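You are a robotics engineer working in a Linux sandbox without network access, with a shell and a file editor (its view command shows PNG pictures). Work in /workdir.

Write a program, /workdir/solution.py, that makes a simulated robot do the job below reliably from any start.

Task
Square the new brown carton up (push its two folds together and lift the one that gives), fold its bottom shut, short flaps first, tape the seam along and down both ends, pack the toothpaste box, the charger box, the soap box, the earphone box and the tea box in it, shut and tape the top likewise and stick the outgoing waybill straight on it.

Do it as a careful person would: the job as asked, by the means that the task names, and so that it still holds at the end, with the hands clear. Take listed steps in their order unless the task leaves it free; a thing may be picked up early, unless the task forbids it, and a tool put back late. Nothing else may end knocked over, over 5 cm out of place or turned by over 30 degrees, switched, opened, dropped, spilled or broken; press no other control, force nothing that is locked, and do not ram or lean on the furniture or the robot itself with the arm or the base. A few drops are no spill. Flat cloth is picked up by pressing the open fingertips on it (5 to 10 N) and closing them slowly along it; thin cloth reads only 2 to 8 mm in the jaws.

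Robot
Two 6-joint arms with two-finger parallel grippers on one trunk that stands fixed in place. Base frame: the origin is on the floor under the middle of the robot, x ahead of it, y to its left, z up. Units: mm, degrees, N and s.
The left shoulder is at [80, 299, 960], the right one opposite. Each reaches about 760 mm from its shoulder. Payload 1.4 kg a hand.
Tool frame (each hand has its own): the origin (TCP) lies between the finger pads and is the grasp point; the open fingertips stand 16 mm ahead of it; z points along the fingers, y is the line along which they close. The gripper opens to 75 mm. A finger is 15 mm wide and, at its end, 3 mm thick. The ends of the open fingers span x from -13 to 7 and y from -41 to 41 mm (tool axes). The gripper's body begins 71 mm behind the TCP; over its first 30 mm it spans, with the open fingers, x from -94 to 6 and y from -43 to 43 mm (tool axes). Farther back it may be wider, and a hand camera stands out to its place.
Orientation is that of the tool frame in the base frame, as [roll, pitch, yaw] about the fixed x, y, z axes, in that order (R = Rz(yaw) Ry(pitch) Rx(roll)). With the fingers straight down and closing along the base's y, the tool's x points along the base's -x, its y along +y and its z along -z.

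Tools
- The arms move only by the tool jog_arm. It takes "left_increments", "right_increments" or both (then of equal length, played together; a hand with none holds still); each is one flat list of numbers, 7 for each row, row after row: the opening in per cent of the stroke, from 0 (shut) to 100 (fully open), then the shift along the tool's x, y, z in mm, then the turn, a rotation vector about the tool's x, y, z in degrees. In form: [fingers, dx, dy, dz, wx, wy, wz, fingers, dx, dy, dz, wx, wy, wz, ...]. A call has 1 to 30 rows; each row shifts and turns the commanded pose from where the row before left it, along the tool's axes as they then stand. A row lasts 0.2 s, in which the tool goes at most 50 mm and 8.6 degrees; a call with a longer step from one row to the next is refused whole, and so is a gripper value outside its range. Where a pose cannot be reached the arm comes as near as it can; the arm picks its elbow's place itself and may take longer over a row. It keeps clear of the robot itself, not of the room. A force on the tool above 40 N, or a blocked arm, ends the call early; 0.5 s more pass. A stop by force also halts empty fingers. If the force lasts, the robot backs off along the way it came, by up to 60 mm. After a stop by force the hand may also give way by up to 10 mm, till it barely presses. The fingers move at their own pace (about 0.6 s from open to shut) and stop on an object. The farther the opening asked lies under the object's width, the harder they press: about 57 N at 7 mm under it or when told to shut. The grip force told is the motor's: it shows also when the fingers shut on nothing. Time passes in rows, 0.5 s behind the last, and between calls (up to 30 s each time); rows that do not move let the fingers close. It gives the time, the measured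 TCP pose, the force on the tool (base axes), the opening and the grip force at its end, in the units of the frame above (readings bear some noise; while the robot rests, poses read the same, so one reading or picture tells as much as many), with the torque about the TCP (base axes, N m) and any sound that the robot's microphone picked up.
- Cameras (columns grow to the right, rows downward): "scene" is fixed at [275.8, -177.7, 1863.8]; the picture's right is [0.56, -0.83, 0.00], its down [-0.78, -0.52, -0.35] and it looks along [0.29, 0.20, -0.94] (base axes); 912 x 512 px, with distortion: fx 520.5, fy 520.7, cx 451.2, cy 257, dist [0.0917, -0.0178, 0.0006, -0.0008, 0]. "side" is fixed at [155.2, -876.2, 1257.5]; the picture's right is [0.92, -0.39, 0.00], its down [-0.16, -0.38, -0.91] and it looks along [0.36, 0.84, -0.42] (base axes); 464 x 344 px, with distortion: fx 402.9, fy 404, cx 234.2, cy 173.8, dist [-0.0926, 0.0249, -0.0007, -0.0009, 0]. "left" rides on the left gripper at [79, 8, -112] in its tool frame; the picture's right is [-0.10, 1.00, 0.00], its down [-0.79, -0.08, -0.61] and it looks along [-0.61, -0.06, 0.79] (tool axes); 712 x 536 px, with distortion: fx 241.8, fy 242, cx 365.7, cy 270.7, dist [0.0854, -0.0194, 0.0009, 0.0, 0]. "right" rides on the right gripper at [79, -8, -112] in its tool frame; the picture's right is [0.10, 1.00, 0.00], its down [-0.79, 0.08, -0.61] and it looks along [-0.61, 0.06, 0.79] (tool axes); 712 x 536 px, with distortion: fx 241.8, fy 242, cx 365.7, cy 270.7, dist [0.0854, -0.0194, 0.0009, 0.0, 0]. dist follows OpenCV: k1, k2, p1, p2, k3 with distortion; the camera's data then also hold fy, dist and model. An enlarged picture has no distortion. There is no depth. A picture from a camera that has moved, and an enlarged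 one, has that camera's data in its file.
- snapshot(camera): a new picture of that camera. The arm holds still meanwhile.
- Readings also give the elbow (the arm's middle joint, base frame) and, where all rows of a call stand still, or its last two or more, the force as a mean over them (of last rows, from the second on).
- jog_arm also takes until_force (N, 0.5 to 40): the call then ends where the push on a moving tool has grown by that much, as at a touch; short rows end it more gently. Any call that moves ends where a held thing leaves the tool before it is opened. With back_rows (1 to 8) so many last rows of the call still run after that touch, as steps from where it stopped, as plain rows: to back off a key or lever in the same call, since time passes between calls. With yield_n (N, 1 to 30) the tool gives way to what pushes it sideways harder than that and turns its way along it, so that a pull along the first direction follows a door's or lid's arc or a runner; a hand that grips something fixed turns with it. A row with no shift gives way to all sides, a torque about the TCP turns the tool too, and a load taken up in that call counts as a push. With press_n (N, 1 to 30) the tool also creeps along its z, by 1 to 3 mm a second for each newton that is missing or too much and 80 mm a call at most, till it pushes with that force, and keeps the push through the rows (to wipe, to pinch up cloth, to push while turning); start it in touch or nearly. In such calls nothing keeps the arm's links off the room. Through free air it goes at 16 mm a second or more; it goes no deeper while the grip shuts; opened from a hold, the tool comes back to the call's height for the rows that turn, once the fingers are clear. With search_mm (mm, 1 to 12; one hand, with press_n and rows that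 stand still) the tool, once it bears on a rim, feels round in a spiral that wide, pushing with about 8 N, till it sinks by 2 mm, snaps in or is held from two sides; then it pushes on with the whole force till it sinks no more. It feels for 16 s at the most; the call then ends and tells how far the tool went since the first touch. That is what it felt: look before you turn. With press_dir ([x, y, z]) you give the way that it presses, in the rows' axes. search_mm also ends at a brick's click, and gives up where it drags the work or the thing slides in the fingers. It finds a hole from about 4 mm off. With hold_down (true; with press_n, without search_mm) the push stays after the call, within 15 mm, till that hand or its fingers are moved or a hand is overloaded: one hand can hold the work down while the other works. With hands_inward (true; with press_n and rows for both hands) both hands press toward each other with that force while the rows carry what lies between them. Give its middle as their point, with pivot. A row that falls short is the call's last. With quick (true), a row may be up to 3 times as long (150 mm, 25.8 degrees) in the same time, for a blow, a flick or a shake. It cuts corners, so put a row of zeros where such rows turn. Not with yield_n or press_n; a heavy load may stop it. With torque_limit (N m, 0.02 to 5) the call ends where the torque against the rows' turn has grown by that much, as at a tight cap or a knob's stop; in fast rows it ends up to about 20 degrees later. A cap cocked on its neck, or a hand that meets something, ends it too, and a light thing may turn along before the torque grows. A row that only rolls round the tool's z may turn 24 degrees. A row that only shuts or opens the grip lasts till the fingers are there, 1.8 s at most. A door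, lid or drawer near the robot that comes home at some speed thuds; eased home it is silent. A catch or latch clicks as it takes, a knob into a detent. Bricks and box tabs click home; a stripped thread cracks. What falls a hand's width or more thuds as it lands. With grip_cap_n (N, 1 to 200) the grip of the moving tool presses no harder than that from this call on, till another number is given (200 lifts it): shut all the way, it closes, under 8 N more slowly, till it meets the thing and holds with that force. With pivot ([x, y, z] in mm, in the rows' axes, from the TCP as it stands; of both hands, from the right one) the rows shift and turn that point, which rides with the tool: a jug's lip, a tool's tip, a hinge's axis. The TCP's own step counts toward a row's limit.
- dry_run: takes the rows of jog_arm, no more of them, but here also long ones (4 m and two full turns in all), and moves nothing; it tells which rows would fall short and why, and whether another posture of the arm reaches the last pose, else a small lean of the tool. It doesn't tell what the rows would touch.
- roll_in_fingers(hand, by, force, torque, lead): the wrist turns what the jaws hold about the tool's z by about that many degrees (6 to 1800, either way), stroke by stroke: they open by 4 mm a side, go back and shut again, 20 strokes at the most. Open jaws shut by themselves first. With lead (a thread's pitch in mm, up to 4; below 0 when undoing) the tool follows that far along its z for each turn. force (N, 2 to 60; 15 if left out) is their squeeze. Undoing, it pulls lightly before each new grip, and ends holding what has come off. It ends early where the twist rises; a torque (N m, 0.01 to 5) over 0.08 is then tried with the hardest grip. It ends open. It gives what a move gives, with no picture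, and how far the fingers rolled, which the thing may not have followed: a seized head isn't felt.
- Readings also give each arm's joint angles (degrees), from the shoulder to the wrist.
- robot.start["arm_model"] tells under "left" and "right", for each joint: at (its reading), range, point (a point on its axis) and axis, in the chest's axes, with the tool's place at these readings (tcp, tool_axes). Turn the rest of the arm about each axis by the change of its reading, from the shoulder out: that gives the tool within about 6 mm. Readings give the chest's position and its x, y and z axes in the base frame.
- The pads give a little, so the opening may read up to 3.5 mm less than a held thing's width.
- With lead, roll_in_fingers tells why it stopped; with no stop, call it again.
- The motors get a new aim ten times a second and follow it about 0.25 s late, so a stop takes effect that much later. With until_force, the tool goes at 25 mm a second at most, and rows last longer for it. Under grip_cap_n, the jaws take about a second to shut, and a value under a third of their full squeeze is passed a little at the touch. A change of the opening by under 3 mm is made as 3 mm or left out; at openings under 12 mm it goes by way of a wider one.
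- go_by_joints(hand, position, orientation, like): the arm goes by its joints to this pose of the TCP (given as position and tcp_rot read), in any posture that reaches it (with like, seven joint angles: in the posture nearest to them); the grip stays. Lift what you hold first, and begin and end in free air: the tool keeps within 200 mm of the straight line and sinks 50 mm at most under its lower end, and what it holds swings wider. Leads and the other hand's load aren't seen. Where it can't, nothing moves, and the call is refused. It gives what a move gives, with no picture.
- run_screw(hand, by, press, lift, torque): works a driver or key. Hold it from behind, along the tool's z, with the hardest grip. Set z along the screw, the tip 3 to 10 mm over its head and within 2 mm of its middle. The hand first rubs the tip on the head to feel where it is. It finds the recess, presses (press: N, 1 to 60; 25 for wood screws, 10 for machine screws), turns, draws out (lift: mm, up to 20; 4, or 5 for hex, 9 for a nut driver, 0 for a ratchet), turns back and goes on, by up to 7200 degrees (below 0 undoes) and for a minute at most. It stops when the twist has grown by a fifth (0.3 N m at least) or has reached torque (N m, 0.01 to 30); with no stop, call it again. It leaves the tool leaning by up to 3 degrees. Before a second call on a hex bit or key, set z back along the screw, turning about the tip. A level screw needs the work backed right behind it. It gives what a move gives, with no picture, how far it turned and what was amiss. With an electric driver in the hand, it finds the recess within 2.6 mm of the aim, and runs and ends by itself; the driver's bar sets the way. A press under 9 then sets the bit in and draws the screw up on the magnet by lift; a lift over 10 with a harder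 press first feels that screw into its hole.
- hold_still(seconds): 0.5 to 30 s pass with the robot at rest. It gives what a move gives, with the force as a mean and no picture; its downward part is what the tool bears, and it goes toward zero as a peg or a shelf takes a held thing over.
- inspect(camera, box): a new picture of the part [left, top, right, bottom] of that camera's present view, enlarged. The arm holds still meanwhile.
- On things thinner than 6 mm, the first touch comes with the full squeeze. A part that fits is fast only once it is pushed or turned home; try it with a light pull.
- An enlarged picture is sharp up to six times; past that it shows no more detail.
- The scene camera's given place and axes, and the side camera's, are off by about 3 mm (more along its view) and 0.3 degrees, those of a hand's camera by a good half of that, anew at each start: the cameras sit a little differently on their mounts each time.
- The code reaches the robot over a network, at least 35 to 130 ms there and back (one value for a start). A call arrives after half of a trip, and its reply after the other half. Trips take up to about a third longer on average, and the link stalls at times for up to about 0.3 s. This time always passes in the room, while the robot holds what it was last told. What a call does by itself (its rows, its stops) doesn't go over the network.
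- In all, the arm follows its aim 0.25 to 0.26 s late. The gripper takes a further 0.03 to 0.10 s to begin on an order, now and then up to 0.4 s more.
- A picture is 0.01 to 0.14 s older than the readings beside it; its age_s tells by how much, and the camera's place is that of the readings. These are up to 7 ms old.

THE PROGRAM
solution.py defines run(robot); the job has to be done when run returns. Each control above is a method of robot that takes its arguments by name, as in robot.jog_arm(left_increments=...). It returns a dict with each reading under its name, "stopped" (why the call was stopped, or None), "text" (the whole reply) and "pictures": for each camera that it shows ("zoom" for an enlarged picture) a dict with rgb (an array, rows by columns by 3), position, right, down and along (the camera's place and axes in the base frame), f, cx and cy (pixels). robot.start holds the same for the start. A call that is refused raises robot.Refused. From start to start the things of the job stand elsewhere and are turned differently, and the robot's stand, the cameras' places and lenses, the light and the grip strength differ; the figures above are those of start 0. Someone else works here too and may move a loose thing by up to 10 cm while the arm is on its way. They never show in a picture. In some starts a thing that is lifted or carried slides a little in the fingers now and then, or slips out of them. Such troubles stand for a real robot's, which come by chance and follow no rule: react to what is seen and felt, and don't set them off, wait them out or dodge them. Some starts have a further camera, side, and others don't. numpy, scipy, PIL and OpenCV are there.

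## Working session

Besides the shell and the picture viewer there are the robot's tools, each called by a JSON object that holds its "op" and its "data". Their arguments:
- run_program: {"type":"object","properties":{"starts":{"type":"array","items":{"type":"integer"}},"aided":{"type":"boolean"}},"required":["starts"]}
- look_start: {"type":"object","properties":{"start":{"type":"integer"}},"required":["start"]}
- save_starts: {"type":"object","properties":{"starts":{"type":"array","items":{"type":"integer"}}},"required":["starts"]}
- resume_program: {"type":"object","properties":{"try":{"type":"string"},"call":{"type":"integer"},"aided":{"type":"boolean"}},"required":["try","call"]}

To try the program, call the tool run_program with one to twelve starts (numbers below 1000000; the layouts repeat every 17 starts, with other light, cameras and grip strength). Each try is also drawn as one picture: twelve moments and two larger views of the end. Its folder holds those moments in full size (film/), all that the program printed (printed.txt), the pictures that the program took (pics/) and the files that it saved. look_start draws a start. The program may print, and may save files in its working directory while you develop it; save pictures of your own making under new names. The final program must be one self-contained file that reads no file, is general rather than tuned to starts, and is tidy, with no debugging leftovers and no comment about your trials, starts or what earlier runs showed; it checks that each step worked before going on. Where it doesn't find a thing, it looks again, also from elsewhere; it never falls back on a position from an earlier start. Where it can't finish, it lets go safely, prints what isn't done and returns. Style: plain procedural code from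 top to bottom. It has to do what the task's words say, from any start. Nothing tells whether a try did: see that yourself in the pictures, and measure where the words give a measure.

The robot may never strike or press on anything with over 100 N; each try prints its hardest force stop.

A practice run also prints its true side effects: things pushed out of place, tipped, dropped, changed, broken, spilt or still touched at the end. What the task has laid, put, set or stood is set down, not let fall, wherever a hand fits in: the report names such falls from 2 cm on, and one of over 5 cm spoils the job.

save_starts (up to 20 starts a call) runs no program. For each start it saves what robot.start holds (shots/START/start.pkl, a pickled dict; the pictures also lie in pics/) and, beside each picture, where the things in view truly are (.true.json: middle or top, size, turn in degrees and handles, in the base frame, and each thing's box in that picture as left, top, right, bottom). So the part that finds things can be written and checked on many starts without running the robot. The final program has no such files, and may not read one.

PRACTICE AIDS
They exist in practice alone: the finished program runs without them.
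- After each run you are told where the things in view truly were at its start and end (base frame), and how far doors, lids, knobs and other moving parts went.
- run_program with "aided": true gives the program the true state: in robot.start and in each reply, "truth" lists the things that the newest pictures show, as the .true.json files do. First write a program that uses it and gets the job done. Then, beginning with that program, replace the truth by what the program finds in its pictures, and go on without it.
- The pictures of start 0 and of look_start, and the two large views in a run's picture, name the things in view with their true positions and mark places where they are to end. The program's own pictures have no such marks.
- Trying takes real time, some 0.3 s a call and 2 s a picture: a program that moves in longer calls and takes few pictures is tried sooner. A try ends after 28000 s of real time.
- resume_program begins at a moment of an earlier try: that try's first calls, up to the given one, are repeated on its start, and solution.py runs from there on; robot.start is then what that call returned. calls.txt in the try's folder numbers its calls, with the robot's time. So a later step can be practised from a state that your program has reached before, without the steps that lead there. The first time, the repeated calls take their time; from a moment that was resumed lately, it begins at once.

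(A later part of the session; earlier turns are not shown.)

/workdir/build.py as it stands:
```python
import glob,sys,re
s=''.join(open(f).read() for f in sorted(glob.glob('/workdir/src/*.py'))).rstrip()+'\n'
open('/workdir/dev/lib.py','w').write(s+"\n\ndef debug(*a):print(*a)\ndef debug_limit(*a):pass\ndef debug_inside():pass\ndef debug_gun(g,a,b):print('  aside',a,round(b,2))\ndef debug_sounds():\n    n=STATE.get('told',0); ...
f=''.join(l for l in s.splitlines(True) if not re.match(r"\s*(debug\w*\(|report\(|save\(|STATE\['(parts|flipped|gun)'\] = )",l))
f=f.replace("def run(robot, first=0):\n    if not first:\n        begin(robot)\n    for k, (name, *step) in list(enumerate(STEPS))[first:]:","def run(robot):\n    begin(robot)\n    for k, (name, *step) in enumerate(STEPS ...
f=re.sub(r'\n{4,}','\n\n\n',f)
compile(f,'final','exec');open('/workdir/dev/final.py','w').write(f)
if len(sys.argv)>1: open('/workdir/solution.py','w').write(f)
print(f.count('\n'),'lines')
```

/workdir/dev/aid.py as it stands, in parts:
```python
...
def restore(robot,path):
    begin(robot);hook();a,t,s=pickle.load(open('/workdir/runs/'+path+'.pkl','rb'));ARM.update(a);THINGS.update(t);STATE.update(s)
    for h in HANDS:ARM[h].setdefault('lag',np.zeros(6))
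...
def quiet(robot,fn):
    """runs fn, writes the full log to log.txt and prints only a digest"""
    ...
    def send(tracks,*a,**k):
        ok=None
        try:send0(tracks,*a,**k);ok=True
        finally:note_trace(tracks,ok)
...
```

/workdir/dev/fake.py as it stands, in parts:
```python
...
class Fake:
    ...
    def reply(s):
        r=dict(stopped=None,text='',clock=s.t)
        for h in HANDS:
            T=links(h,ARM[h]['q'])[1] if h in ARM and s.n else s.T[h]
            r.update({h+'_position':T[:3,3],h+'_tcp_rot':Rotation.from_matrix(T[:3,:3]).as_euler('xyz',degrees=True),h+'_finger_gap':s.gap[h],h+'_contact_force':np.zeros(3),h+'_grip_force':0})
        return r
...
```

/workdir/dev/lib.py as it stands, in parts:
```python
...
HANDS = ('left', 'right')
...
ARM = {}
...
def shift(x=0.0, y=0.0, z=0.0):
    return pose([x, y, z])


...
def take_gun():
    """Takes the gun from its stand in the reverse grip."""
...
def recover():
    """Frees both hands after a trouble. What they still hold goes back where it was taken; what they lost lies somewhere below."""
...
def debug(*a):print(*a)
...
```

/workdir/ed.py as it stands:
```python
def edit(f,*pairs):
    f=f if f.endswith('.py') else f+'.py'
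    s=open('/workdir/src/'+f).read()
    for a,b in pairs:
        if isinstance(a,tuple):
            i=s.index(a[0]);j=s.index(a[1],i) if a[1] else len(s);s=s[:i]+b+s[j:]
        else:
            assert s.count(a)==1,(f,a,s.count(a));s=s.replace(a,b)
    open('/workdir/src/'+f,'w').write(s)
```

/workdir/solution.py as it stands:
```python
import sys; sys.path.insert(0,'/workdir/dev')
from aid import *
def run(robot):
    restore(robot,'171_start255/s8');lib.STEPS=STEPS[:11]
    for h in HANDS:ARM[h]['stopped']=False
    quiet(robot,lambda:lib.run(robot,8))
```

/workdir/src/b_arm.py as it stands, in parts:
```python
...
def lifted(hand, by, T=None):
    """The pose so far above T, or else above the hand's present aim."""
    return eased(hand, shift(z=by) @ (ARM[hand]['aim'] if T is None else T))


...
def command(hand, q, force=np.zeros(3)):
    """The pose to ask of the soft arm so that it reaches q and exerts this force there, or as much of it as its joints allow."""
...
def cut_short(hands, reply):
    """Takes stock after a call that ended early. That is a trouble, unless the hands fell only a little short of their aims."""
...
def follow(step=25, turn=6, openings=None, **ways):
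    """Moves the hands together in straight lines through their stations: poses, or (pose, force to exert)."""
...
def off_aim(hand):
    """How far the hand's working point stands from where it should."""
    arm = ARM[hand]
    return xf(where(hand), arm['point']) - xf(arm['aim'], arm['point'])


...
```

```bash
cd /workdir; D=runs/173_start255; grep -n -A22 "^STEP 9" $D/log.txt | cut -c1-260; awk '$1>=626 && $1<=668' $D/trace.txt | cut -c1-170
```

```text
59:STEP 9 lay the tape gun down
60-cut short: 431 stopped in row 30 (right hand): the arm was blocked; the commanded pose is now the measured one
61-again: stopped in row 30 (right hand): the arm was blocked; the commanded pose is now the measured one
62-cut short: 27 stopped in row 2 (right hand): the arm was blocked; the commanded pose is now the measured one
63-cut short: 31 stopped in row 4 (right hand): the arm was blocked; the commanded pose is now the measured one
64-realigned [ 0. -0. -0.] clock: 640.5
65-left_position: [206.4, 301.7, 1008.0]
66-left_tcp_rot: [-177.9, 0.9, -178.4]
67-left_contact_force: [-0.1, -0.3, -0.9]
68-left_wrist_torque: [0.01
69-realigned [-13.  -3. -47.] clock: 642.2
70-left_position: [204.8, 302.6, 1010.0]
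71-left_tcp_rot: [-178.1, -0.8, -178.4]
72-left_contact_force: [-1.7, -0.4, -2.3]
73-left_wrist_torque: [-0.
74-  found [447. -40.] 150.1 89.1 [90. 90. 90. 90.  0.  0.  0.  0.] 0.94
75-rest th 88.2 [452 -35 875] az 151 xz 0 Z [  0   0 100] fl [91 90 90 90] [1 1 0] [0 1 1] give 1 4
76-  found [447. -40.] 150.0 88.3 [90. 90. 90. 90.  0.  0.  0.  0.] 0.94
77-taped th 88.2 [452 -35 875] az 151 xz 0 Z [  0   0 100] fl [91 90 90 90] [1 1 0] [0 1 1] give 1 4
78-saved s10 at 665.6
79-STEP 10 lay the carton on its side
80-press on the carton 29 43
81-press on the carton 29 43
626.1 follow<lay_tape<tape_seam l at [427  46 992] off [ 1  0 -1] give 11 F [-1  0 -2] gap 0.0 dq [ 0 -1 -1  1  1  0]
628.8 travel<park<lay_gun_down l at [201 300 992] off [-2  0 -2] give 5 F [0 0 1] gap 0.0 dq [0 0 0 1 1 0]
636.3 travel<put<lay_gun_down r at [ 661   10 1104] off [0 0 0] give 0 F [ 1  0 -1] gap 21.8 dq [0 0 0 0 0 0] CUT
637.9 follow<recover<attempt l at [205 299 991] off [0 0 0] give 0 F [1 1 0] gap 0.0 dq [0 0 0 0 0 0] | r at [ 660    9 1077] off [0 0 0] give 0 F [ 1  0 -2] gap 21.8 dq 
639.8 follow<back_off<recover r at [ 622    9 1060] off [0 0 0] give 0 F [ 1  0 -2] gap 21.8 dq [0 0 0 0 0 0] CUT
641.4 travel<park<recover l at [203 300 993] off [ 0  0 -1] give 2 F [-3  1 -2] gap 0.0 dq [ 0  0 -1  1  0  0]
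647.2 travel<put<recover r at [ 518 -290  820] off [-3  0 -7] give 12 F [ 3 -2 -3] gap 21.8 dq [ 0 -1  0  0 -4  1]
648.0 settle<put<recover r at [ 519 -290  823] off [-2  0 -4] give 20 F [ 3 -2 -6] gap 21.8 dq [ 0 -2  0  0 -3  0]
648.9 settle<put<recover r at [ 524 -291  831] off [ 3 -1  4] give 26 F [-2  1 -7] gap 21.8 dq [ 0 -2 -1 -1 -3  0]
649.6 settle<put<recover r at [ 523 -294  828] off [ 2 -4  1] give 16 F [-3  3 -4] gap 21.8 dq [ 0 -1 -1  0 -3  0]
650.5 settle<put<recover r at [ 521 -289  828] off [1 1 1] give 16 F [ 1  0 -5] gap 21.8 dq [ 0  0 -1  0 -3  0]
652.8 follow<put<recover r at [ 526 -291  775] off [ 5 -1  8] give 8 F [-2  0  0] gap 21.8 dq [ 0  0  0 -1 -3  0]
653.8 let_go<put<recover r at [ 379 -415  761] off [5 0 2] give 11 F [-1  0  3] gap 21.8 dq [0 1 0 1 0 0]
655.3 fingers<let_go<put r at [ 374 -412  756] off [ 0  3 -3] give 4 F [0 0 2] gap 51.8 dq [ 0  1  0  0  0 -1]
657.2 follow<put<recover r at [ 374 -412  844] off [0 2 0] give 7 F [-1  1 -2] gap 51.8 dq [ 0 -1 -1  1  0  0]
662.0 travel<park<recover r at [ 203 -300  995] off [0 0 1] give 4 F [ 1 -2  0] gap 51.8 dq [ 0  0 -1  1  0 -1]
662.8 travel<park<withdraw l at [204 301 994] off [1 1 0] give 1 F [-2  0 -2] gap 0.0 dq [0 0 0 1 0 0]
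663.6 travel<park<withdraw r at [ 203 -299  995] off [0 1 1] give 4 F [ 0 -1 -2] gap 51.8 dq [ 0  0 -1  1  0 -1]
664.8 travel<park<lay_gun_down l at [204 301 994] off [1 1 0] give 1 F [ 0  0 -1] gap 0.0 dq [0 0 0 1 0 0]
665.6 travel<park<lay_gun_down r at [ 203 -299  995] off [0 1 1] give 4 F [ 0 -1 -1] gap 51.8 dq [ 0  0 -1  1  0 -1]
```

```bash
cd /workdir && D=runs/173_start255; grep -n "^held\|^cut th\|^far wall\|^first part\|^second part\|aside" $D/log.txt | cut -c1-160; python - <<'E'
from ed import edit
edit('b_arm',
("""    T = ARM[hand]['sent']
    angles =""","""    T = command(hand, ARM[hand]['q'])
    angles ="""),
("""        ARM[hand]['stopped'] = bool(reply['stopped'])
        debug('realigned', off_aim(hand).round(), reply['text'][:150])
""","""        ARM[hand].update(sent=T, stopped=False)
        debug('realigned', off_aim(hand).round(), reply['stopped'])
        if reply['stopped']:
            cut_short([hand], reply)
"""))
E
python build.py
```

```text
10:held th 88.1 [444 -36 875] az 146 xz 0 Z [  0   0 100] fl [91 90 90 90] [ -9  12 -11] [ 2 -1  2] give 121 18
12:  aside -14 0.19 | seen y -15 true roll -11 roller -17
27:first part th 88.2 [444 -37 875] az 146 xz 0 Z [  0   0 100] fl [91 90 90 90] [ -9  10 -11] [ 0 -2  0] give 122 37
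29:  aside 3 0.21 | seen y 4 true roll 8 roller 2
32:  aside 6 0.14 | seen y 7 true roll 5 roller -3
35:  aside 6 0.15 | seen y 6 true roll 3 roller -3
37:second part th 88.2 [444 -37 875] az 146 xz 0 Z [  0   0 100] fl [91 90 90 90] [ 0  1 -2] [ 1 -1  0] give 74 42
51:far wall th 88.2 [452 -36 875] az 151 xz 0 Z [  0   0 100] fl [91 90 90 90] [ 0  1 -2] [2 2 2] give 81 31
57:cut th 88.2 [452 -36 875] az 151 xz 0 Z [  0   0 100] fl [91 90 90 90] [ 1  0 -1] [-3 -1 -5] give 11 42
2654 lines
```

{"op": "resume_program", "data": {"try": "171_start255", "call": 423, "aided": true}}

```text
start 255: the program ran to its end; ended at 795 s after 224 calls; force stops 0; side effects: none; picture: runs/174_start255/film.png
truly, at the start (base frame, mm): new brown carton middle [505.0, 99.0, 752.0], turned -68.0 degrees; toothpaste box middle [484.0, 305.0, 767.0], turned -7.0 degrees; new brown carton inside top [463.0, 82.0, 828.0], turned -68.0 degrees; charger box middle [617.0, 342.0, 767.0], turned -9.0 degrees; soap box middle [493.0, 398.0, 765.0], turned 154.0 degrees; earphone box middle [725.0, 379.0, 764.0], turned 6.0 degrees; tea box middle [676.0, 196.0, 770.0], turned 105.0 degrees; outgoing waybill middle [545.0, -448.0, 825.0], turned -69.0 degrees; new brown carton left bottom flap middle [413.0, 100.0, 758.0], turned to 0.0 degrees (shut 90.0, open 0.0); new brown carton front bottom flap middle [422.0, 66.0, 752.0], turned to 0.0 degrees (shut 90.0, open 0.0); new brown carton left wall middle [492.0, 131.0, 758.0], turned to 2.0 degrees (shut 90.0, open 0.0); new brown carton back bottom flap middle [478.0, -74.0, 761.0], turned to 0.0 degrees (shut 90.0, open 0.0); new brown carton right bottom flap middle [495.0, -105.0, 754.0], turned to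 -0.0 degrees (shut 90.0, open 0.0); new brown carton left top flap middle [571.0, 163.0, 758.0], turned to 0.0 degrees (shut 90.0, open 0.0); new brown carton back wall middle [560.0, -41.0, 761.0], turned to 178.0 degrees (shut 90.0, open 0.0); new brown carton front top flap middle [587.0, 132.0, 752.0], turned to 0.0 degrees (shut 90.0, open 0.0)
truly, at the end (base frame, mm): new brown carton middle [430.0, 2.0, 905.0], turned -89.0 degrees; toothpaste box middle [484.0, 305.0, 767.0], turned -7.0 degrees; charger box middle [617.0, 342.0, 767.0], turned -9.0 degrees; soap box middle [493.0, 398.0, 765.0], turned 154.0 degrees; earphone box middle [725.0, 379.0, 764.0], turned 6.0 degrees; tea box middle [676.0, 196.0, 770.0], turned 105.0 degrees; outgoing waybill middle [545.0, -448.0, 825.0], turned -69.0 degrees; door lever middle [189.0, 572.0, 1021.0], turned to -0.0 degrees (shut 0.0, open 40.0); new brown carton right top flap middle [347.0, -113.0, 829.0], turned to -0.0 degrees (shut 90.0, open 0.0); new brown carton left top flap middle [343.0, 110.0, 828.0], turned to 0.9 degrees (shut 90.0, open 0.0); blue tape gun middle [399.0, -349.0, 779.0], turned 50.0 degrees; new brown carton front top flap middle [341.0, 1.0, 906.0], turned to -0.4 degrees (shut 90.0, open 0.0); new brown carton right wall middle [431.0, -112.0, 829.0], turned to 88.4 degrees (shut 90.0, open 0.0); new brown carton left wall middle [428.0, 112.0, 828.0], turned to 88.4 degrees (shut 90.0, open 0.0); new brown carton right bottom flap middle [478.0, -73.0, 828.0], turned to 89.9 degrees (shut 90.0, open 0.0); new brown carton left bottom flap middle [476.0, 74.0, 830.0], turned to 89.9 degrees (shut 90.0, open 0.0)
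truly, parts that move: new brown carton left bottom flap turns from 90 (shut) to 0 (open) degrees: 0 at the start, 0 to 90.8 on the way, 89.9 at the end; new brown carton front bottom flap turns from 90 (shut) to 0 (open) degrees: 0 at the start, 0 to 90.4 on the way, 90.2 at the end; new brown carton left wall turns from 90 (shut) to 0 (open) degrees: 2 at the start, 2 to 88.4 on the way, 88.4 at the end; new brown carton back bottom flap turns from 90 (shut) to 0 (open) degrees: 0 at the start, 0 to 90.2 on the way, 90.2 at the end; new brown carton right bottom flap turns from 90 (shut) to 0 (open) degrees: -0 at the start, -0 to 90.2 on the way, 89.9 at the end; new brown carton left top flap turns from 90 (shut) to 0 (open) degrees: 0 at the start, 0 to 1.1 on the way, 0.9 at the end; new brown carton back wall turns from 90 (shut) to 0 (open) degrees: 178 at the start, 91.6 to 178 on the way, 91.6 at the end; new brown carton front top flap turns from 90 (shut) to 0 (open) degrees: 0 at the start, -0.9 to 1.4 on the way, -0.4 at the end
STEP 10 lay the carton on its side | cuts 0 retries 1 | Done.
```

```bash
cd /workdir; D=runs/174_start255; grep -n "^STEP\|again\|cut short\|realigned\|aside\|^cut th" $D/log.txt | cut -c1-170
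```

```text
1:STEP 8 tape the bottom
12:  aside -18 0.19 | seen y -18 true roll -11 roller -20
14:again: the gun has slid in the fingers
27:  aside -4 0.35 | seen y -1 true roll -3 roller -3
45:  aside 1 0.35 | seen y 2 true roll 1 roller -1
48:  aside 3 0.16 | seen y 4 true roll 1 roller -1
51:  aside 2 0.2 | seen y 3 true roll 1 roller -1
72:cut th 88.3 [456 -42 875] az 149 xz 0 Z [  0  -1 100] fl [91 90 90 90] [1 0 2] [-4  1 -5] give 10 25
74:STEP 9 lay the tape gun down
78:STEP 10 lay the carton on its side
```

```bash
cd /workdir && cat > solution.py <<'E'
import sys; sys.path.insert(0,'/workdir/dev')
from aid import *
def job():
    take_gun()
    follow(10,right=lifted('right',40))
    try:
        send({'right':[shift(z=10*k)@ARM['right']['sent'] for k in range(1,7)]+[shift(x=-8*k,z=60)@ARM['right']['sent'] for k in range(1,7)]},until_force=0.5)
    except RuntimeError as e:print('again',e)
    recover()
    print('end',off_aim('right').round(),off_aim('left').round(),ARM['right']['stopped'],ARM['left']['stopped'])
def run(robot):
    restore(robot,'171_start255/s8')
    for h in HANDS:ARM[h]['stopped']=False
    quiet(robot,job)
E
```

```text
(no output)
```

{"op": "resume_program", "data": {"try": "171_start255", "call": 423}}

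```text
start 255: the program ran to its end; ended at 562 s after 32 calls; force stops 0; side effects: none; picture: runs/175_start255/film.png
truly, at the start (base frame, mm): new brown carton middle [505.0, 99.0, 752.0], turned -68.0 degrees; toothpaste box middle [484.0, 305.0, 767.0], turned -7.0 degrees; new brown carton inside top [463.0, 82.0, 828.0], turned -68.0 degrees; charger box middle [617.0, 342.0, 767.0], turned -9.0 degrees; soap box middle [493.0, 398.0, 765.0], turned 154.0 degrees; earphone box middle [725.0, 379.0, 764.0], turned 6.0 degrees; tea box middle [676.0, 196.0, 770.0], turned 105.0 degrees; outgoing waybill middle [545.0, -448.0, 825.0], turned -69.0 degrees; new brown carton left bottom flap middle [413.0, 100.0, 758.0], turned to 0.0 degrees (shut 90.0, open 0.0); new brown carton front bottom flap middle [422.0, 66.0, 752.0], turned to 0.0 degrees (shut 90.0, open 0.0); new brown carton left wall middle [492.0, 131.0, 758.0], turned to 2.0 degrees (shut 90.0, open 0.0); new brown carton back bottom flap middle [478.0, -74.0, 761.0], turned to 0.0 degrees (shut 90.0, open 0.0); new brown carton right bottom flap middle [495.0, -105.0, 754.0], turned to -0.0 degrees (shut 90.0, open 0.0); new brown carton left top flap middle [571.0, 163.0, 758.0], turned to 0.0 degrees (shut 90.0, open 0.0); new brown carton back wall middle [560.0, -41.0, 761.0], turned to 178.0 degrees (shut 90.0, open 0.0); new brown carton front top flap middle [587.0, 132.0, 752.0], turned to 0.0 degrees (shut 90.0, open 0.0)
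truly, at the end (base frame, mm): new brown carton middle [399.0, -98.0, 876.0], turned -34.0 degrees; toothpaste box middle [484.0, 305.0, 767.0], turned -7.0 degrees; new brown carton inside top [442.0, -34.0, 921.0], turned -34.0 degrees; charger box middle [617.0, 342.0, 767.0], turned -9.0 degrees; soap box middle [493.0, 398.0, 765.0], turned 154.0 degrees; earphone box middle [725.0, 379.0, 764.0], turned 6.0 degrees; tea box middle [676.0, 196.0, 770.0], turned 105.0 degrees; outgoing waybill middle [545.0, -448.0, 825.0], turned -69.0 degrees; door lever middle [189.0, 572.0, 1021.0], turned to -0.0 degrees (shut 0.0, open 40.0); new brown carton front bottom flap middle [417.0, -73.0, 950.0], turned to 53.2 degrees (shut 90.0, open 0.0); blue tape gun middle [404.0, -358.0, 779.0], turned 51.0 degrees; new brown carton left wall middle [352.0, 27.0, 876.0], turned to 88.1 degrees (shut 90.0, open 0.0); new brown carton front top flap middle [399.0, -98.0, 788.0], turned to -0.1 degrees (shut 90.0, open 0.0); new brown carton left bottom flap middle [383.0, 5.0, 923.0], turned to 90.8 degrees (shut 90.0, open 0.0); new brown carton right bottom flap middle [506.0, -76.0, 924.0], turned to 88.5 degrees (shut 90.0, open 0.0); new brown carton left top flap middle [353.0, 27.0, 792.0], turned to 1.1 degrees (shut 90.0, open 0.0)
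truly, parts that move: new brown carton left bottom flap turns from 90 (shut) to 0 (open) degrees: 0 at the start, 0 to 90.8 on the way, 90.8 at the end; new brown carton front bottom flap turns from 90 (shut) to 0 (open) degrees: 0 at the start, 0 to 53.2 on the way, 53.2 at the end; new brown carton left wall turns from 90 (shut) to 0 (open) degrees: 2 at the start, 2 to 88.1 on the way, 88.1 at the end; new brown carton back bottom flap turns from 90 (shut) to 0 (open) degrees: 0 at the start, 0 to 0 on the way, 0 at the end; new brown carton right bottom flap turns from 90 (shut) to 0 (open) degrees: -0 at the start, -0 to 88.5 on the way, 88.5 at the end; new brown carton left top flap turns from 90 (shut) to 0 (open) degrees: 0 at the start, 0 to 1.1 on the way, 1.1 at the end; new brown carton back wall turns from 90 (shut) to 0 (open) degrees: 178 at the start, 178 to 178 on the way, 178 at the end; new brown carton front top flap turns from 90 (shut) to 0 (open) degrees: 0 at the start, -0.1 to 0 on the way, -0.1 at the end
again stopped in row 1 (right hand): the force on the tool changed by as much as was asked; the commanded pose now lies on the row's line, as far along as the tool got
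end [-2. -0.  1.] [ 1. -0. -1.] False False
 | cuts 1 retries 0 | realigned [ 0. -3.  1.] None
```

```bash
cd /workdir; D=runs/175_start255; cat $D/log.txt | cut -c1-170; tail -16 $D/trace.txt | cut -c1-140; python build.py x && cp solution.py cand_176.py && python -m pyflakes solution.py 2>&1 | head; diff cand_170.py solution.py
```

```text
  near gun 0.58 [ 8. -7.] 0
hold the gun 42 1
  near gun 0.46 [0. 1.] 0
  alike 0.95 821.0
  alike 0.87 597.0
  gap 21.8 [-0.5  0.6 -1.1]
cut short: 18 stopped in row 1 (right hand): the force on the tool changed by as much as was asked; the commanded pose now lies on the row's line, as far along as the too
realigned [ 0. -3.  1.] None
537.6 fingers<pick<take_gun r at [ 373 -414  758] off [-1  1 -1] give 6 F [-1  0  2] gap 21.8 dq [ 0  1  1 -1  0  0]
539.4 follow<pick<take_gun r at [ 376 -415  828] off [ 2  0 -1] give 20 F [-1  0 -7] gap 21.8 dq [ 0 -2 -1  0 -2  0]
541.0 follow<job<quiet r at [ 521 -289  886] off [ 1  1 -2] give 19 F [ 0  0 -7] gap 21.8 dq [ 0 -2 -1  0 -2  0]
542.8 follow<recover<job l at [200 301 993] off [0 0 0] give 4 F [3 0 2] gap 75.0 dq [ 0 -1  1  1  0  0] | r at [ 518 -290  878] off [3 3 7]
544.2 follow<back_off<recover r at [ 517 -295  915] off [3 0 9] give 15 F [ 1  0 -7] gap 21.8 dq [ 0 -1 -1  0 -1  0]
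545.4 follow<back_off<recover r at [ 517 -295  938] off [2 0 7] give 16 F [ 0  1 -9] gap 21.8 dq [ 0 -2 -1  0 -1  0]
546.2 travel<park<recover l at [203 300 992] off [ 0  0 -2] give 2 F [-3  1 -2] gap 75.0 dq [ 1  0 -1  1  1  1]
548.4 travel<put<recover r at [ 519 -294  834] off [-1 -4 -4] give 13 F [-2  1 -3] gap 21.8 dq [ 0  0  0 -1 -4  1]
549.2 settle<put<recover r at [ 519 -288  835] off [-1  2 -3] give 18 F [-5  0 -3] gap 21.8 dq [ 0  0 -1  0 -4  0]
550.0 settle<put<recover r at [ 523 -291  839] off [ 3 -1  1] give 24 F [ 1  0 -6] gap 21.8 dq [ 0 -2 -1 -1 -4  0]
550.8 settle<put<recover r at [ 521 -290  837] off [ 0  0 -1] give 15 F [ 5 -2 -5] gap 21.8 dq [ 0 -2  0  0 -3  0]
553.0 follow<put<recover r at [ 521 -291  779] off [ 1 -1  1] give 10 F [ 0  1 -2] gap 21.8 dq [ 0  0  0 -1 -3  0]
554.0 let_go<put<recover r at [ 374 -417  758] off [ 0 -2  0] give 8 F [0 0 1] gap 21.8 dq [0 1 0 0 0 0]
555.6 fingers<let_go<put r at [ 374 -417  758] off [ 0 -2  0] give 8 F [0 1 2] gap 51.8 dq [0 1 0 0 0 0]
557.4 follow<put<recover r at [ 371 -415  844] off [-3  0  1] give 7 F [ 1  0 -3] gap 51.8 dq [ 0 -1 -1  0  0  0]
562.2 travel<park<recover r at [ 201 -300  995] off [-2  0  1] give 3 F [ 1 -1 -5] gap 51.8 dq [ 0  0 -1  0  0 -1]
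2654 lines
python3.13: No module named pyflakes
380c380
<         ARM[hand] = dict(errors=np.zeros(12), opening=100.0, point=TIP, weight=[], held=None, load=None)
---
>         ARM[hand] = dict(errors=np.zeros(12), opening=100.0, point=TIP, weight=[], held=None, load=None, stopped=False)
404c404,406
<         if not reply['stopped']:
---
>         if reply['stopped']:
>             ARM[hand]['stopped'] = True
>         else:
456a459,470
> def realign(hand):
>     """After a stop the arm sags, so the pose from which its rows count is known only roughly. This sets it anew, in free air."""
>     T = command(hand, ARM[hand]['q'])
>     angles = Rotation.from_matrix(T[:3, :3]).as_euler('xyz', degrees=True)
>     with suppress(STATE['robot'].Refused):
>         reply = note(STATE['robot'].go_by_joints(hand=hand, position=T[:3, 3].tolist(), orientation=angles.tolist(),
>                                                  like=STATE['reply'][hand + '_joint angles']))
>         ARM[hand].update(sent=T, stopped=False)
>         if reply['stopped']:
>             cut_short([hand], reply)
> 
> 
459a474,475
>     if arm['stopped']:
>         realign(hand)
2072c2088
<             grip = shift(z=-aside * (clear > 0.18)) @ grip
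---
>             grip = shift(z=-aside * (clear > 0.18 and abs(aside) < 17)) @ grip
2097a2114,2116
> 
> 
> def lay_gun_down():
2099c2118,2121
<     put('right', 'gun', STATE['stand'], grip)
---
>     if ARM['right']['load']:
>         put('right', 'gun', STATE['stand'], ARM['right']['load'][2])
>     elif change(THINGS['gun'], STATE['stand']) > 20:
>         move_gun(STATE['stand'])
2606a2629
>          ('lay the tape gun down', lay_gun_down),
2613a2637
>          ('lay the tape gun down again', lay_gun_down),
```

{"op": "run_program", "data": {"starts": [259,260,261,262,263,264,265,266,267,268,269,270]}}

```text
start 259: the program ran to its end; ended at 1798 s after 1183 calls; force stops 0; side effects: none; picture: runs/176_start259/film.png
truly, at the start (base frame, mm): new brown carton middle [405.0, 90.0, 752.0], turned -77.0 degrees; toothpaste box middle [390.0, 443.0, 767.0], turned 91.0 degrees; new brown carton inside top [362.0, 80.0, 828.0], turned -77.0 degrees; charger box middle [570.0, 260.0, 767.0], turned -102.0 degrees; soap box middle [353.0, 283.0, 765.0], turned 115.0 degrees; earphone box middle [509.0, 402.0, 764.0], turned 91.0 degrees; tea box middle [612.0, 418.0, 770.0], turned -145.0 degrees; outgoing waybill middle [386.0, -434.0, 825.0], turned -78.0 degrees; new brown carton front bottom flap middle [319.0, 69.0, 752.0], turned to 0.0 degrees (shut 90.0, open 0.0); new brown carton back bottom flap middle [353.0, -76.0, 761.0], turned to 0.0 degrees (shut 90.0, open 0.0); new brown carton left bottom flap middle [314.0, 104.0, 758.0], turned to 0.0 degrees (shut 90.0, open 0.0); new brown carton right bottom flap middle [365.0, -110.0, 754.0], turned to -0.0 degrees (shut 90.0, open 0.0); new brown carton left wall middle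 [397.0, 124.0, 758.0], turned to 2.0 degrees (shut 90.0, open 0.0); new brown carton back wall middle [440.0, -56.0, 761.0], turned to 178.0 degrees (shut 90.0, open 0.0); new brown carton right wall middle [448.0, -90.0, 754.0], turned to 2.0 degrees (shut 90.0, open 0.0); new brown carton left top flap middle [479.0, 144.0, 758.0], turned to 0.0 degrees (shut 90.0, open 0.0)
truly, at the end (base frame, mm): new brown carton middle [484.0, -11.0, 802.0], turned -126.0 degrees; toothpaste box middle [441.0, -3.0, 774.0], turned -126.0 degrees; new brown carton inside top [422.0, 35.0, 758.0], turned -126.0 degrees; charger box middle [411.0, 66.0, 773.0], turned -125.0 degrees; soap box middle [360.0, -3.0, 772.0], turned -128.0 degrees; earphone box middle [362.0, 7.0, 801.0], turned -127.0 degrees; tea box middle [434.0, 0.0, 811.0], turned -127.0 degrees; outgoing waybill middle [452.0, 11.0, 855.0], turned -35.0 degrees; door lever middle [89.0, 572.0, 1021.0], turned to -0.0 degrees (shut 0.0, open 40.0); label feeder middle [421.0, -426.0, 787.0], turned -78.0 degrees; new brown carton back wall middle [360.0, 80.0, 802.0], turned to 90.3 degrees (shut 90.0, open 0.0); new brown carton back top flap middle [390.0, 57.0, 853.0], turned to 89.7 degrees (shut 90.0, open 0.0); new brown carton right wall middle [355.0, -56.0, 802.0], turned to 89.7 degrees (shut 90.0, open 0.0); new brown carton right top flap middle [378.0, -25.0, 849.0], turned to 90.0 degrees (shut 90.0, open 0.0); new brown carton left top flap middle [465.0, 94.0, 849.0], turned to 90.9 degrees (shut 90.0, open 0.0); blue tape gun middle [468.0, -241.0, 779.0], turned 15.0 degrees
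truly, parts that move: new brown carton front bottom flap turns from 90 (shut) to 0 (open) degrees: 0 at the start, 0 to 90.3 on the way, 90 at the end; new brown carton back bottom flap turns from 90 (shut) to 0 (open) degrees: 0 at the start, -10.7 to 90.3 on the way, 90 at the end; new brown carton left bottom flap turns from 90 (shut) to 0 (open) degrees: 0 at the start, -0.2 to 149.2 on the way, 89.7 at the end; new brown carton right bottom flap turns from 90 (shut) to 0 (open) degrees: -0 at the start, -0 to 142 on the way, 89.7 at the end; new brown carton left wall turns from 90 (shut) to 0 (open) degrees: 2 at the start, 2 to 135 on the way, 89.7 at the end; new brown carton back wall turns from 90 (shut) to 0 (open) degrees: 178 at the start, 45 to 178 on the way, 90.3 at the end; new brown carton right wall turns from 90 (shut) to 0 (open) degrees: 2 at the start, 2 to 135 on the way, 89.7 at the end; new brown carton left top flap turns from 90 (shut) to 0 (open) degrees: 0 at the start, 0 to 150.1 on the way, 90.9 at the end
Done.

start 260: the program ran to its end; ended at 1909 s after 1217 calls; force stops 0; side effects: none; picture: runs/176_start260/film.png
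truly, at the start (base frame, mm): new brown carton middle [350.0, 60.0, 752.0], turned -90.0 degrees; toothpaste box middle [250.0, 403.0, 767.0], turned -106.0 degrees; new brown carton inside top [305.0, 60.0, 828.0], turned -90.0 degrees; charger box middle [538.0, 76.0, 767.0], turned -22.0 degrees; soap box middle [374.0, 387.0, 765.0], turned 83.0 degrees; earphone box middle [506.0, 279.0, 764.0], turned 173.0 degrees; tea box middle [236.0, 237.0, 770.0], turned -86.0 degrees; outgoing waybill middle [340.0, -455.0, 825.0], turned -90.0 degrees; new brown carton back bottom flap middle [261.0, -90.0, 761.0], turned to 0.0 degrees (shut 90.0, open 0.0); new brown carton back wall middle [350.0, -90.0, 761.0], turned to 178.0 degrees (shut 90.0, open 0.0); new brown carton right bottom flap middle [265.0, -125.0, 754.0], turned to -0.0 degrees (shut 90.0, open 0.0); new brown carton front bottom flap middle [261.0, 60.0, 752.0], turned to 0.0 degrees (shut 90.0, open 0.0); new brown carton right wall middle [350.0, -125.0, 754.0], turned to 2.0 degrees (shut 90.0, open 0.0); new brown carton left bottom flap middle [265.0, 95.0, 758.0], turned to 0.0 degrees (shut 90.0, open 0.0); new brown carton left wall middle [350.0, 95.0, 758.0], turned to 2.0 degrees (shut 90.0, open 0.0); new brown carton back top flap middle [439.0, -90.0, 761.0], turned to 0.0 degrees (shut 90.0, open 0.0)
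truly, at the end (base frame, mm): new brown carton middle [476.0, -21.0, 802.0], turned -128.0 degrees; toothpaste box middle [431.0, -7.0, 774.0], turned 50.0 degrees; new brown carton inside top [416.0, 26.0, 758.0], turned -128.0 degrees; charger box middle [399.0, 61.0, 773.0], turned 55.0 degrees; soap box middle [351.0, -5.0, 772.0], turned -126.0 degrees; earphone box middle [351.0, 3.0, 801.0], turned 55.0 degrees; tea box middle [424.0, -4.0, 811.0], turned 51.0 degrees; outgoing waybill middle [446.0, 2.0, 855.0], turned -37.0 degrees; door lever middle [39.0, 522.0, 1021.0], turned to -0.0 degrees (shut 0.0, open 40.0); blue tape gun middle [378.0, -311.0, 779.0], turned 9.0 degrees; label feeder middle [376.0, -455.0, 787.0], turned -90.0 degrees; new brown carton back wall middle [354.0, 72.0, 802.0], turned to 90.7 degrees (shut 90.0, open 0.0); new brown carton back top flap middle [384.0, 49.0, 853.0], turned to 89.7 degrees (shut 90.0, open 0.0); new brown carton right wall middle [347.0, -62.0, 802.0], turned to 89.3 degrees (shut 90.0, open 0.0); new brown carton right top flap middle [370.0, -32.0, 849.0], turned to 90.0 degrees (shut 90.0, open 0.0); new brown carton left top flap middle [461.0, 84.0, 848.0], turned to 91.2 degrees (shut 90.0, open 0.0)
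truly, parts that move: new brown carton back bottom flap turns from 90 (shut) to 0 (open) degrees: 0 at the start, -9.4 to 90.4 on the way, 90 at the end; new brown carton back wall turns from 90 (shut) to 0 (open) degrees: 178 at the start, 45 to 178 on the way, 90.7 at the end; new brown carton right bottom flap turns from 90 (shut) to 0 (open) degrees: -0 at the start, -0 to 145.5 on the way, 89.7 at the end; new brown carton front bottom flap turns from 90 (shut) to 0 (open) degrees: 0 at the start, -0.3 to 90.4 on the way, 90 at the end; new brown carton right wall turns from 90 (shut) to 0 (open) degrees: 2 at the start, 2 to 135 on the way, 89.3 at the end; new brown carton left bottom flap turns from 90 (shut) to 0 (open) degrees: 0 at the start, 0 to 149.8 on the way, 89.7 at the end; new brown carton left wall turns from 90 (shut) to 0 (open) degrees: 2 at the start, 2 to 112.1 on the way, 89.3 at the end; new brown carton back top flap turns from 90 (shut) to 0 (open) degrees: 0 at the start, -6.1 to 90.3 on the way, 89.7 at the end
Done.

start 261: the program ran to its end; ended at 1929 s after 1248 calls; force stops 0; side effects: none; picture: runs/176_start261/film.png
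truly, at the start (base frame, mm): new brown carton middle [407.0, 63.0, 752.0], turned -73.0 degrees; toothpaste box middle [563.0, 280.0, 767.0], turned -107.0 degrees; new brown carton inside top [364.0, 50.0, 828.0], turned -73.0 degrees; charger box middle [656.0, 434.0, 767.0], turned 131.0 degrees; soap box middle [689.0, 286.0, 765.0], turned 119.0 degrees; earphone box middle [406.0, 430.0, 764.0], turned 159.0 degrees; tea box middle [399.0, 265.0, 770.0], turned -89.0 degrees; outgoing waybill middle [353.0, -494.0, 825.0], turned -83.0 degrees; new brown carton back bottom flap middle [365.0, -106.0, 761.0], turned to 0.0 degrees (shut 90.0, open 0.0); new brown carton front bottom flap middle [322.0, 37.0, 752.0], turned to 0.0 degrees (shut 90.0, open 0.0); new brown carton left bottom flap middle [315.0, 72.0, 758.0], turned to 0.0 degrees (shut 90.0, open 0.0); new brown carton right bottom flap middle [379.0, -139.0, 754.0], turned to -0.0 degrees (shut 90.0, open 0.0); new brown carton back wall middle [450.0, -81.0, 761.0], turned to 178.0 degrees (shut 90.0, open 0.0); new brown carton left wall middle [397.0, 96.0, 758.0], turned to 2.0 degrees (shut 90.0, open 0.0); new brown carton right wall middle [460.0, -114.0, 754.0], turned to 2.0 degrees (shut 90.0, open 0.0); new brown carton left top flap middle [478.0, 121.0, 758.0], turned to 0.0 degrees (shut 90.0, open 0.0)
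truly, at the end (base frame, mm): new brown carton middle [480.0, -20.0, 802.0], turned -132.0 degrees; toothpaste box middle [431.0, -11.0, 774.0], turned 50.0 degrees; new brown carton inside top [423.0, 31.0, 758.0], turned -132.0 degrees; charger box middle [414.0, 67.0, 773.0], turned 51.0 degrees; soap box middle [355.0, 1.0, 772.0], turned -132.0 degrees; earphone box middle [359.0, 9.0, 801.0], turned -132.0 degrees; tea box middle [431.0, -5.0, 811.0], turned 48.0 degrees; outgoing waybill middle [451.0, 7.0, 855.0], turned -42.0 degrees; door lever middle [139.0, 522.0, 1021.0], turned to -0.0 degrees (shut 0.0, open 40.0); new brown carton back wall middle [365.0, 81.0, 802.0], turned to 90.8 degrees (shut 90.0, open 0.0); new brown carton back top flap middle [393.0, 56.0, 853.0], turned to 89.6 degrees (shut 90.0, open 0.0); label feeder middle [388.0, -490.0, 787.0], turned -83.0 degrees; new brown carton right wall middle [348.0, -53.0, 802.0], turned to 89.2 degrees (shut 90.0, open 0.0); new brown carton right top flap middle [373.0, -24.0, 849.0], turned to 90.0 degrees (shut 90.0, open 0.0); new brown carton left top flap middle [472.0, 85.0, 849.0], turned to 90.0 degrees (shut 90.0, open 0.0); blue tape gun middle [476.0, -327.0, 779.0], turned -1.0 degrees
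truly, parts that move: new brown carton back bottom flap turns from 90 (shut) to 0 (open) degrees: 0 at the start, -10.9 to 90.4 on the way, 90 at the end; new brown carton front bottom flap turns from 90 (shut) to 0 (open) degrees: 0 at the start, 0 to 90.4 on the way, 90 at the end; new brown carton left bottom flap turns from 90 (shut) to 0 (open) degrees: 0 at the start, 0 to 148.9 on the way, 89.7 at the end; new brown carton right bottom flap turns from 90 (shut) to 0 (open) degrees: -0 at the start, -0.3 to 150.1 on the way, 89.7 at the end; new brown carton back wall turns from 90 (shut) to 0 (open) degrees: 178 at the start, 45 to 178 on the way, 90.8 at the end; new brown carton left wall turns from 90 (shut) to 0 (open) degrees: 2 at the start, 2 to 108.5 on the way, 89.2 at the end; new brown carton right wall turns from 90 (shut) to 0 (open) degrees: 2 at the start, 2 to 135 on the way, 89.2 at the end; new brown carton left top flap turns from 90 (shut) to 0 (open) degrees: 0 at the start, -0.7 to 150.2 on the way, 90 at the end
Done.

start 262: the program ran to its end; ended at 1689 s after 1016 calls; force stops 1, the hardest at 40 N; side effects: none; picture: runs/176_start262/film.png
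truly, at the start (base frame, mm): new brown carton middle [351.0, 118.0, 752.0], turned -98.0 degrees; toothpaste box middle [257.0, 386.0, 767.0], turned 73.0 degrees; new brown carton inside top [307.0, 124.0, 828.0], turned -98.0 degrees; charger box middle [368.0, 294.0, 767.0], turned 155.0 degrees; soap box middle [396.0, 424.0, 765.0], turned -115.0 degrees; earphone box middle [592.0, 277.0, 764.0], turned -49.0 degrees; tea box middle [546.0, 425.0, 770.0], turned 71.0 degrees; outgoing waybill middle [471.0, -422.0, 825.0], turned -103.0 degrees; new brown carton back bottom flap middle [242.0, -18.0, 761.0], turned to 0.0 degrees (shut 90.0, open 0.0); new brown carton back wall middle [330.0, -31.0, 761.0], turned to 178.0 degrees (shut 90.0, open 0.0); new brown carton right bottom flap middle [241.0, -53.0, 754.0], turned to -0.0 degrees (shut 90.0, open 0.0); new brown carton right wall middle [325.0, -66.0, 754.0], turned to 2.0 degrees (shut 90.0, open 0.0); new brown carton back top flap middle [418.0, -43.0, 761.0], turned to 0.0 degrees (shut 90.0, open 0.0); new brown carton front bottom flap middle [263.0, 130.0, 752.0], turned to 0.0 degrees (shut 90.0, open 0.0); new brown carton left bottom flap middle [272.0, 165.0, 758.0], turned to 0.0 degrees (shut 90.0, open 0.0); new brown carton left wall middle [356.0, 153.0, 758.0], turned to 2.0 degrees (shut 90.0, open 0.0)
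truly, at the end (base frame, mm): new brown carton middle [482.0, -6.0, 802.0], turned -125.0 degrees; toothpaste box middle [436.0, -2.0, 774.0], turned -126.0 degrees; new brown carton inside top [419.0, 38.0, 758.0], turned -125.0 degrees; charger box middle [403.0, 68.0, 773.0], turned 57.0 degrees; soap box middle [362.0, 1.0, 772.0], turned 57.0 degrees; earphone box middle [359.0, 7.0, 801.0], turned -122.0 degrees; tea box middle [437.0, 8.0, 811.0], turned -125.0 degrees; outgoing waybill middle [449.0, 14.0, 855.0], turned -35.0 degrees; blue tape gun middle [369.0, -251.0, 779.0], turned 6.0 degrees; door lever middle [39.0, 572.0, 1021.0], turned to -0.0 degrees (shut 0.0, open 40.0); new brown carton back wall middle [353.0, 77.0, 802.0], turned to 92.2 degrees (shut 90.0, open 0.0); new brown carton back top flap middle [384.0, 56.0, 853.0], turned to 89.7 degrees (shut 90.0, open 0.0); new brown carton right wall middle [354.0, -56.0, 802.0], turned to 87.8 degrees (shut 90.0, open 0.0); new brown carton right top flap middle [374.0, -24.0, 849.0], turned to 90.0 degrees (shut 90.0, open 0.0); new brown carton left top flap middle [460.0, 96.0, 848.0], turned to 91.0 degrees (shut 90.0, open 0.0); new brown carton left wall middle [481.0, 128.0, 802.0], turned to 87.8 degrees (shut 90.0, open 0.0)
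truly, parts that move: new brown carton back bottom flap turns from 90 (shut) to 0 (open) degrees: 0 at the start, -11.9 to 90.4 on the way, 90 at the end; new brown carton back wall turns from 90 (shut) to 0 (open) degrees: 178 at the start, 45 to 178 on the way, 92.2 at the end; new brown carton right bottom flap turns from 90 (shut) to 0 (open) degrees: -0 at the start, -0.1 to 146.9 on the way, 89.7 at the end; new brown carton right wall turns from 90 (shut) to 0 (open) degrees: 2 at the start, 2 to 135 on the way, 87.8 at the end; new brown carton back top flap turns from 90 (shut) to 0 (open) degrees: 0 at the start, -5 to 90.4 on the way, 89.7 at the end; new brown carton front bottom flap turns from 90 (shut) to 0 (open) degrees: 0 at the start, 0 to 90.4 on the way, 90 at the end; new brown carton left bottom flap turns from 90 (shut) to 0 (open) degrees: 0 at the start, 0 to 149.5 on the way, 89.7 at the end; new brown carton left wall turns from 90 (shut) to 0 (open) degrees: 2 at the start, 2 to 104.3 on the way, 87.8 at the end
Done.

start 263: the program ran to its end; ended at 1971 s after 1326 calls; force stops 0; side effects: send waybill is still touched; picture: runs/176_start263/film.png
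truly, at the start (base frame, mm): new brown carton middle [366.0, 127.0, 752.0], turned -100.0 degrees; toothpaste box middle [290.0, 407.0, 767.0], turned 111.0 degrees; new brown carton inside top [322.0, 135.0, 829.0], turned -100.0 degrees; charger box middle [392.0, 398.0, 767.0], turned -82.0 degrees; soap box middle [471.0, 513.0, 765.0], turned 105.0 degrees; earphone box middle [586.0, 467.0, 764.0], turned 48.0 degrees; tea box middle [513.0, 292.0, 770.0], turned 4.0 degrees; outgoing waybill middle [274.0, -366.0, 825.0], turned -85.0 degrees; label feeder middle [310.0, -363.0, 787.0], turned -85.0 degrees; blue tape gun middle [443.0, -220.0, 779.0], turned -2.0 degrees; folded orange t-shirt middle [398.0, -583.0, 781.0], turned -89.0 degrees; folded orange t-shirt middle [392.0, -577.0, 760.0], turned -91.0 degrees; new brown carton left bottom flap middle [288.0, 177.0, 758.0], turned to 0.0 degrees (shut 90.0, open 0.0); new brown carton front bottom flap middle [278.0, 143.0, 752.0], turned to -0.0 degrees (shut 90.0, open 0.0); new brown carton left wall middle [372.0, 162.0, 758.0], turned to 2.0 degrees (shut 90.0, open 0.0); door lever middle [39.0, 622.0, 1021.0], turned to -0.0 degrees (shut 0.0, open 40.0)
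truly, at the end (base frame, mm): new brown carton middle [475.0, -15.0, 802.0], turned -132.0 degrees; toothpaste box middle [431.0, 0.0, 774.0], turned -132.0 degrees; new brown carton inside top [418.0, 37.0, 758.0], turned -132.0 degrees; charger box middle [407.0, 69.0, 773.0], turned 51.0 degrees; soap box middle [353.0, 10.0, 772.0], turned -132.0 degrees; earphone box middle [354.0, 17.0, 801.0], turned -132.0 degrees; tea box middle [421.0, -4.0, 811.0], turned -132.0 degrees; outgoing waybill middle [233.0, -300.0, 960.0], turned -1.0 degrees; label feeder middle [310.0, -363.0, 787.0], turned -85.0 degrees; new brown carton back wall middle [360.0, 88.0, 802.0], turned to 90.5 degrees (shut 90.0, open 0.0); new brown carton back top flap middle [389.0, 62.0, 853.0], turned to 90.3 degrees (shut 90.0, open 0.0); door lever middle [39.0, 622.0, 1021.0], turned to -0.0 degrees (shut 0.0, open 40.0); new brown carton right wall middle [342.0, -46.0, 802.0], turned to 89.5 degrees (shut 90.0, open 0.0); new brown carton right top flap middle [368.0, -18.0, 849.0], turned to 90.0 degrees (shut 90.0, open 0.0); blue tape gun middle [462.0, -219.0, 779.0], turned 1.0 degrees; new brown carton left top flap middle [467.0, 91.0, 848.0], turned to 91.4 degrees (shut 90.0, open 0.0)
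truly, parts that move: new brown carton left bottom flap turns from 90 (shut) to 0 (open) degrees: 0 at the start, 0 to 149.9 on the way, 89.7 at the end; new brown carton front bottom flap turns from 90 (shut) to 0 (open) degrees: -0 at the start, -0.1 to 90.4 on the way, 90 at the end; new brown carton left wall turns from 90 (shut) to 0 (open) degrees: 2 at the start, 2 to 109 on the way, 89.5 at the end; door lever turns from 0 (shut) to 40 (open) degrees: -0 at the start, -0 to -0 on the way, -0 at the end; new brown carton right wall turns from 90 (shut) to 0 (open) degrees: 2 at the start, 2 to 135 on the way, 89.5 at the end; new brown carton right bottom flap turns from 90 (shut) to 0 (open) degrees: -0 at the start, -0 to 142.9 on the way, 89.7 at the end; new brown carton left top flap turns from 90 (shut) to 0 (open) degrees: 0 at the start, 0 to 150.7 on the way, 91.4 at the end; new brown carton front top flap turns from 90 (shut) to 0 (open) degrees: -0 at the start, -10.3 to 90.3 on the way, 90.3 at the end
Stopped: the feeder is not to be seen. Not done: lay the waybill on; rub the waybill down; have the waybill straight

start 264: the program ran to its end; ended at 2000 s after 1321 calls; force stops 0; side effects: none; picture: runs/176_start264/film.png
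truly, at the start (base frame, mm): new brown carton middle [302.0, 110.0, 752.0], turned -77.0 degrees; toothpaste box middle [207.0, 385.0, 767.0], turned 70.0 degrees; new brown carton inside top [259.0, 100.0, 828.0], turned -77.0 degrees; charger box middle [523.0, 171.0, 767.0], turned -101.0 degrees; soap box middle [308.0, 459.0, 765.0], turned -104.0 degrees; earphone box middle [311.0, 332.0, 764.0], turned 179.0 degrees; tea box middle [420.0, 348.0, 770.0], turned 105.0 degrees; outgoing waybill middle [217.0, -445.0, 825.0], turned -86.0 degrees; new brown carton back wall middle [335.0, -36.0, 761.0], turned to 178.0 degrees (shut 90.0, open 0.0); new brown carton back bottom flap middle [249.0, -56.0, 761.0], turned to 0.0 degrees (shut 90.0, open 0.0); new brown carton front bottom flap middle [216.0, 90.0, 752.0], turned to 0.0 degrees (shut 90.0, open 0.0); new brown carton right wall middle [343.0, -71.0, 754.0], turned to 2.0 degrees (shut 90.0, open 0.0); new brown carton right bottom flap middle [260.0, -89.0, 754.0], turned to -0.0 degrees (shut 90.0, open 0.0); new brown carton left wall middle [295.0, 144.0, 758.0], turned to 2.0 degrees (shut 90.0, open 0.0); new brown carton left bottom flap middle [212.0, 126.0, 758.0], turned to 0.0 degrees (shut 90.0, open 0.0); new brown carton back top flap middle [422.0, -17.0, 761.0], turned to 0.0 degrees (shut 90.0, open 0.0)
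truly, at the end (base frame, mm): new brown carton middle [486.0, -6.0, 802.0], turned -127.0 degrees; toothpaste box middle [438.0, 0.0, 774.0], turned 54.0 degrees; new brown carton inside top [424.0, 40.0, 758.0], turned -127.0 degrees; charger box middle [409.0, 73.0, 773.0], turned 57.0 degrees; soap box middle [362.0, 6.0, 772.0], turned 54.0 degrees; earphone box middle [362.0, 14.0, 801.0], turned 55.0 degrees; tea box middle [433.0, 5.0, 811.0], turned 53.0 degrees; outgoing waybill middle [451.0, 14.0, 855.0], turned -36.0 degrees; label feeder middle [253.0, -442.0, 787.0], turned -86.0 degrees; blue tape gun middle [339.0, -270.0, 779.0], turned 0.0 degrees; new brown carton back wall middle [359.0, 81.0, 802.0], turned to 92.2 degrees (shut 90.0, open 0.0); door lever middle [-11.0, 572.0, 1021.0], turned to -0.0 degrees (shut 0.0, open 40.0); new brown carton back top flap middle [390.0, 59.0, 853.0], turned to 89.7 degrees (shut 90.0, open 0.0); new brown carton right wall middle [356.0, -52.0, 802.0], turned to 87.8 degrees (shut 90.0, open 0.0); new brown carton right top flap middle [378.0, -21.0, 849.0], turned to 90.0 degrees (shut 90.0, open 0.0); new brown carton left top flap middle [468.0, 96.0, 849.0], turned to 90.1 degrees (shut 90.0, open 0.0)
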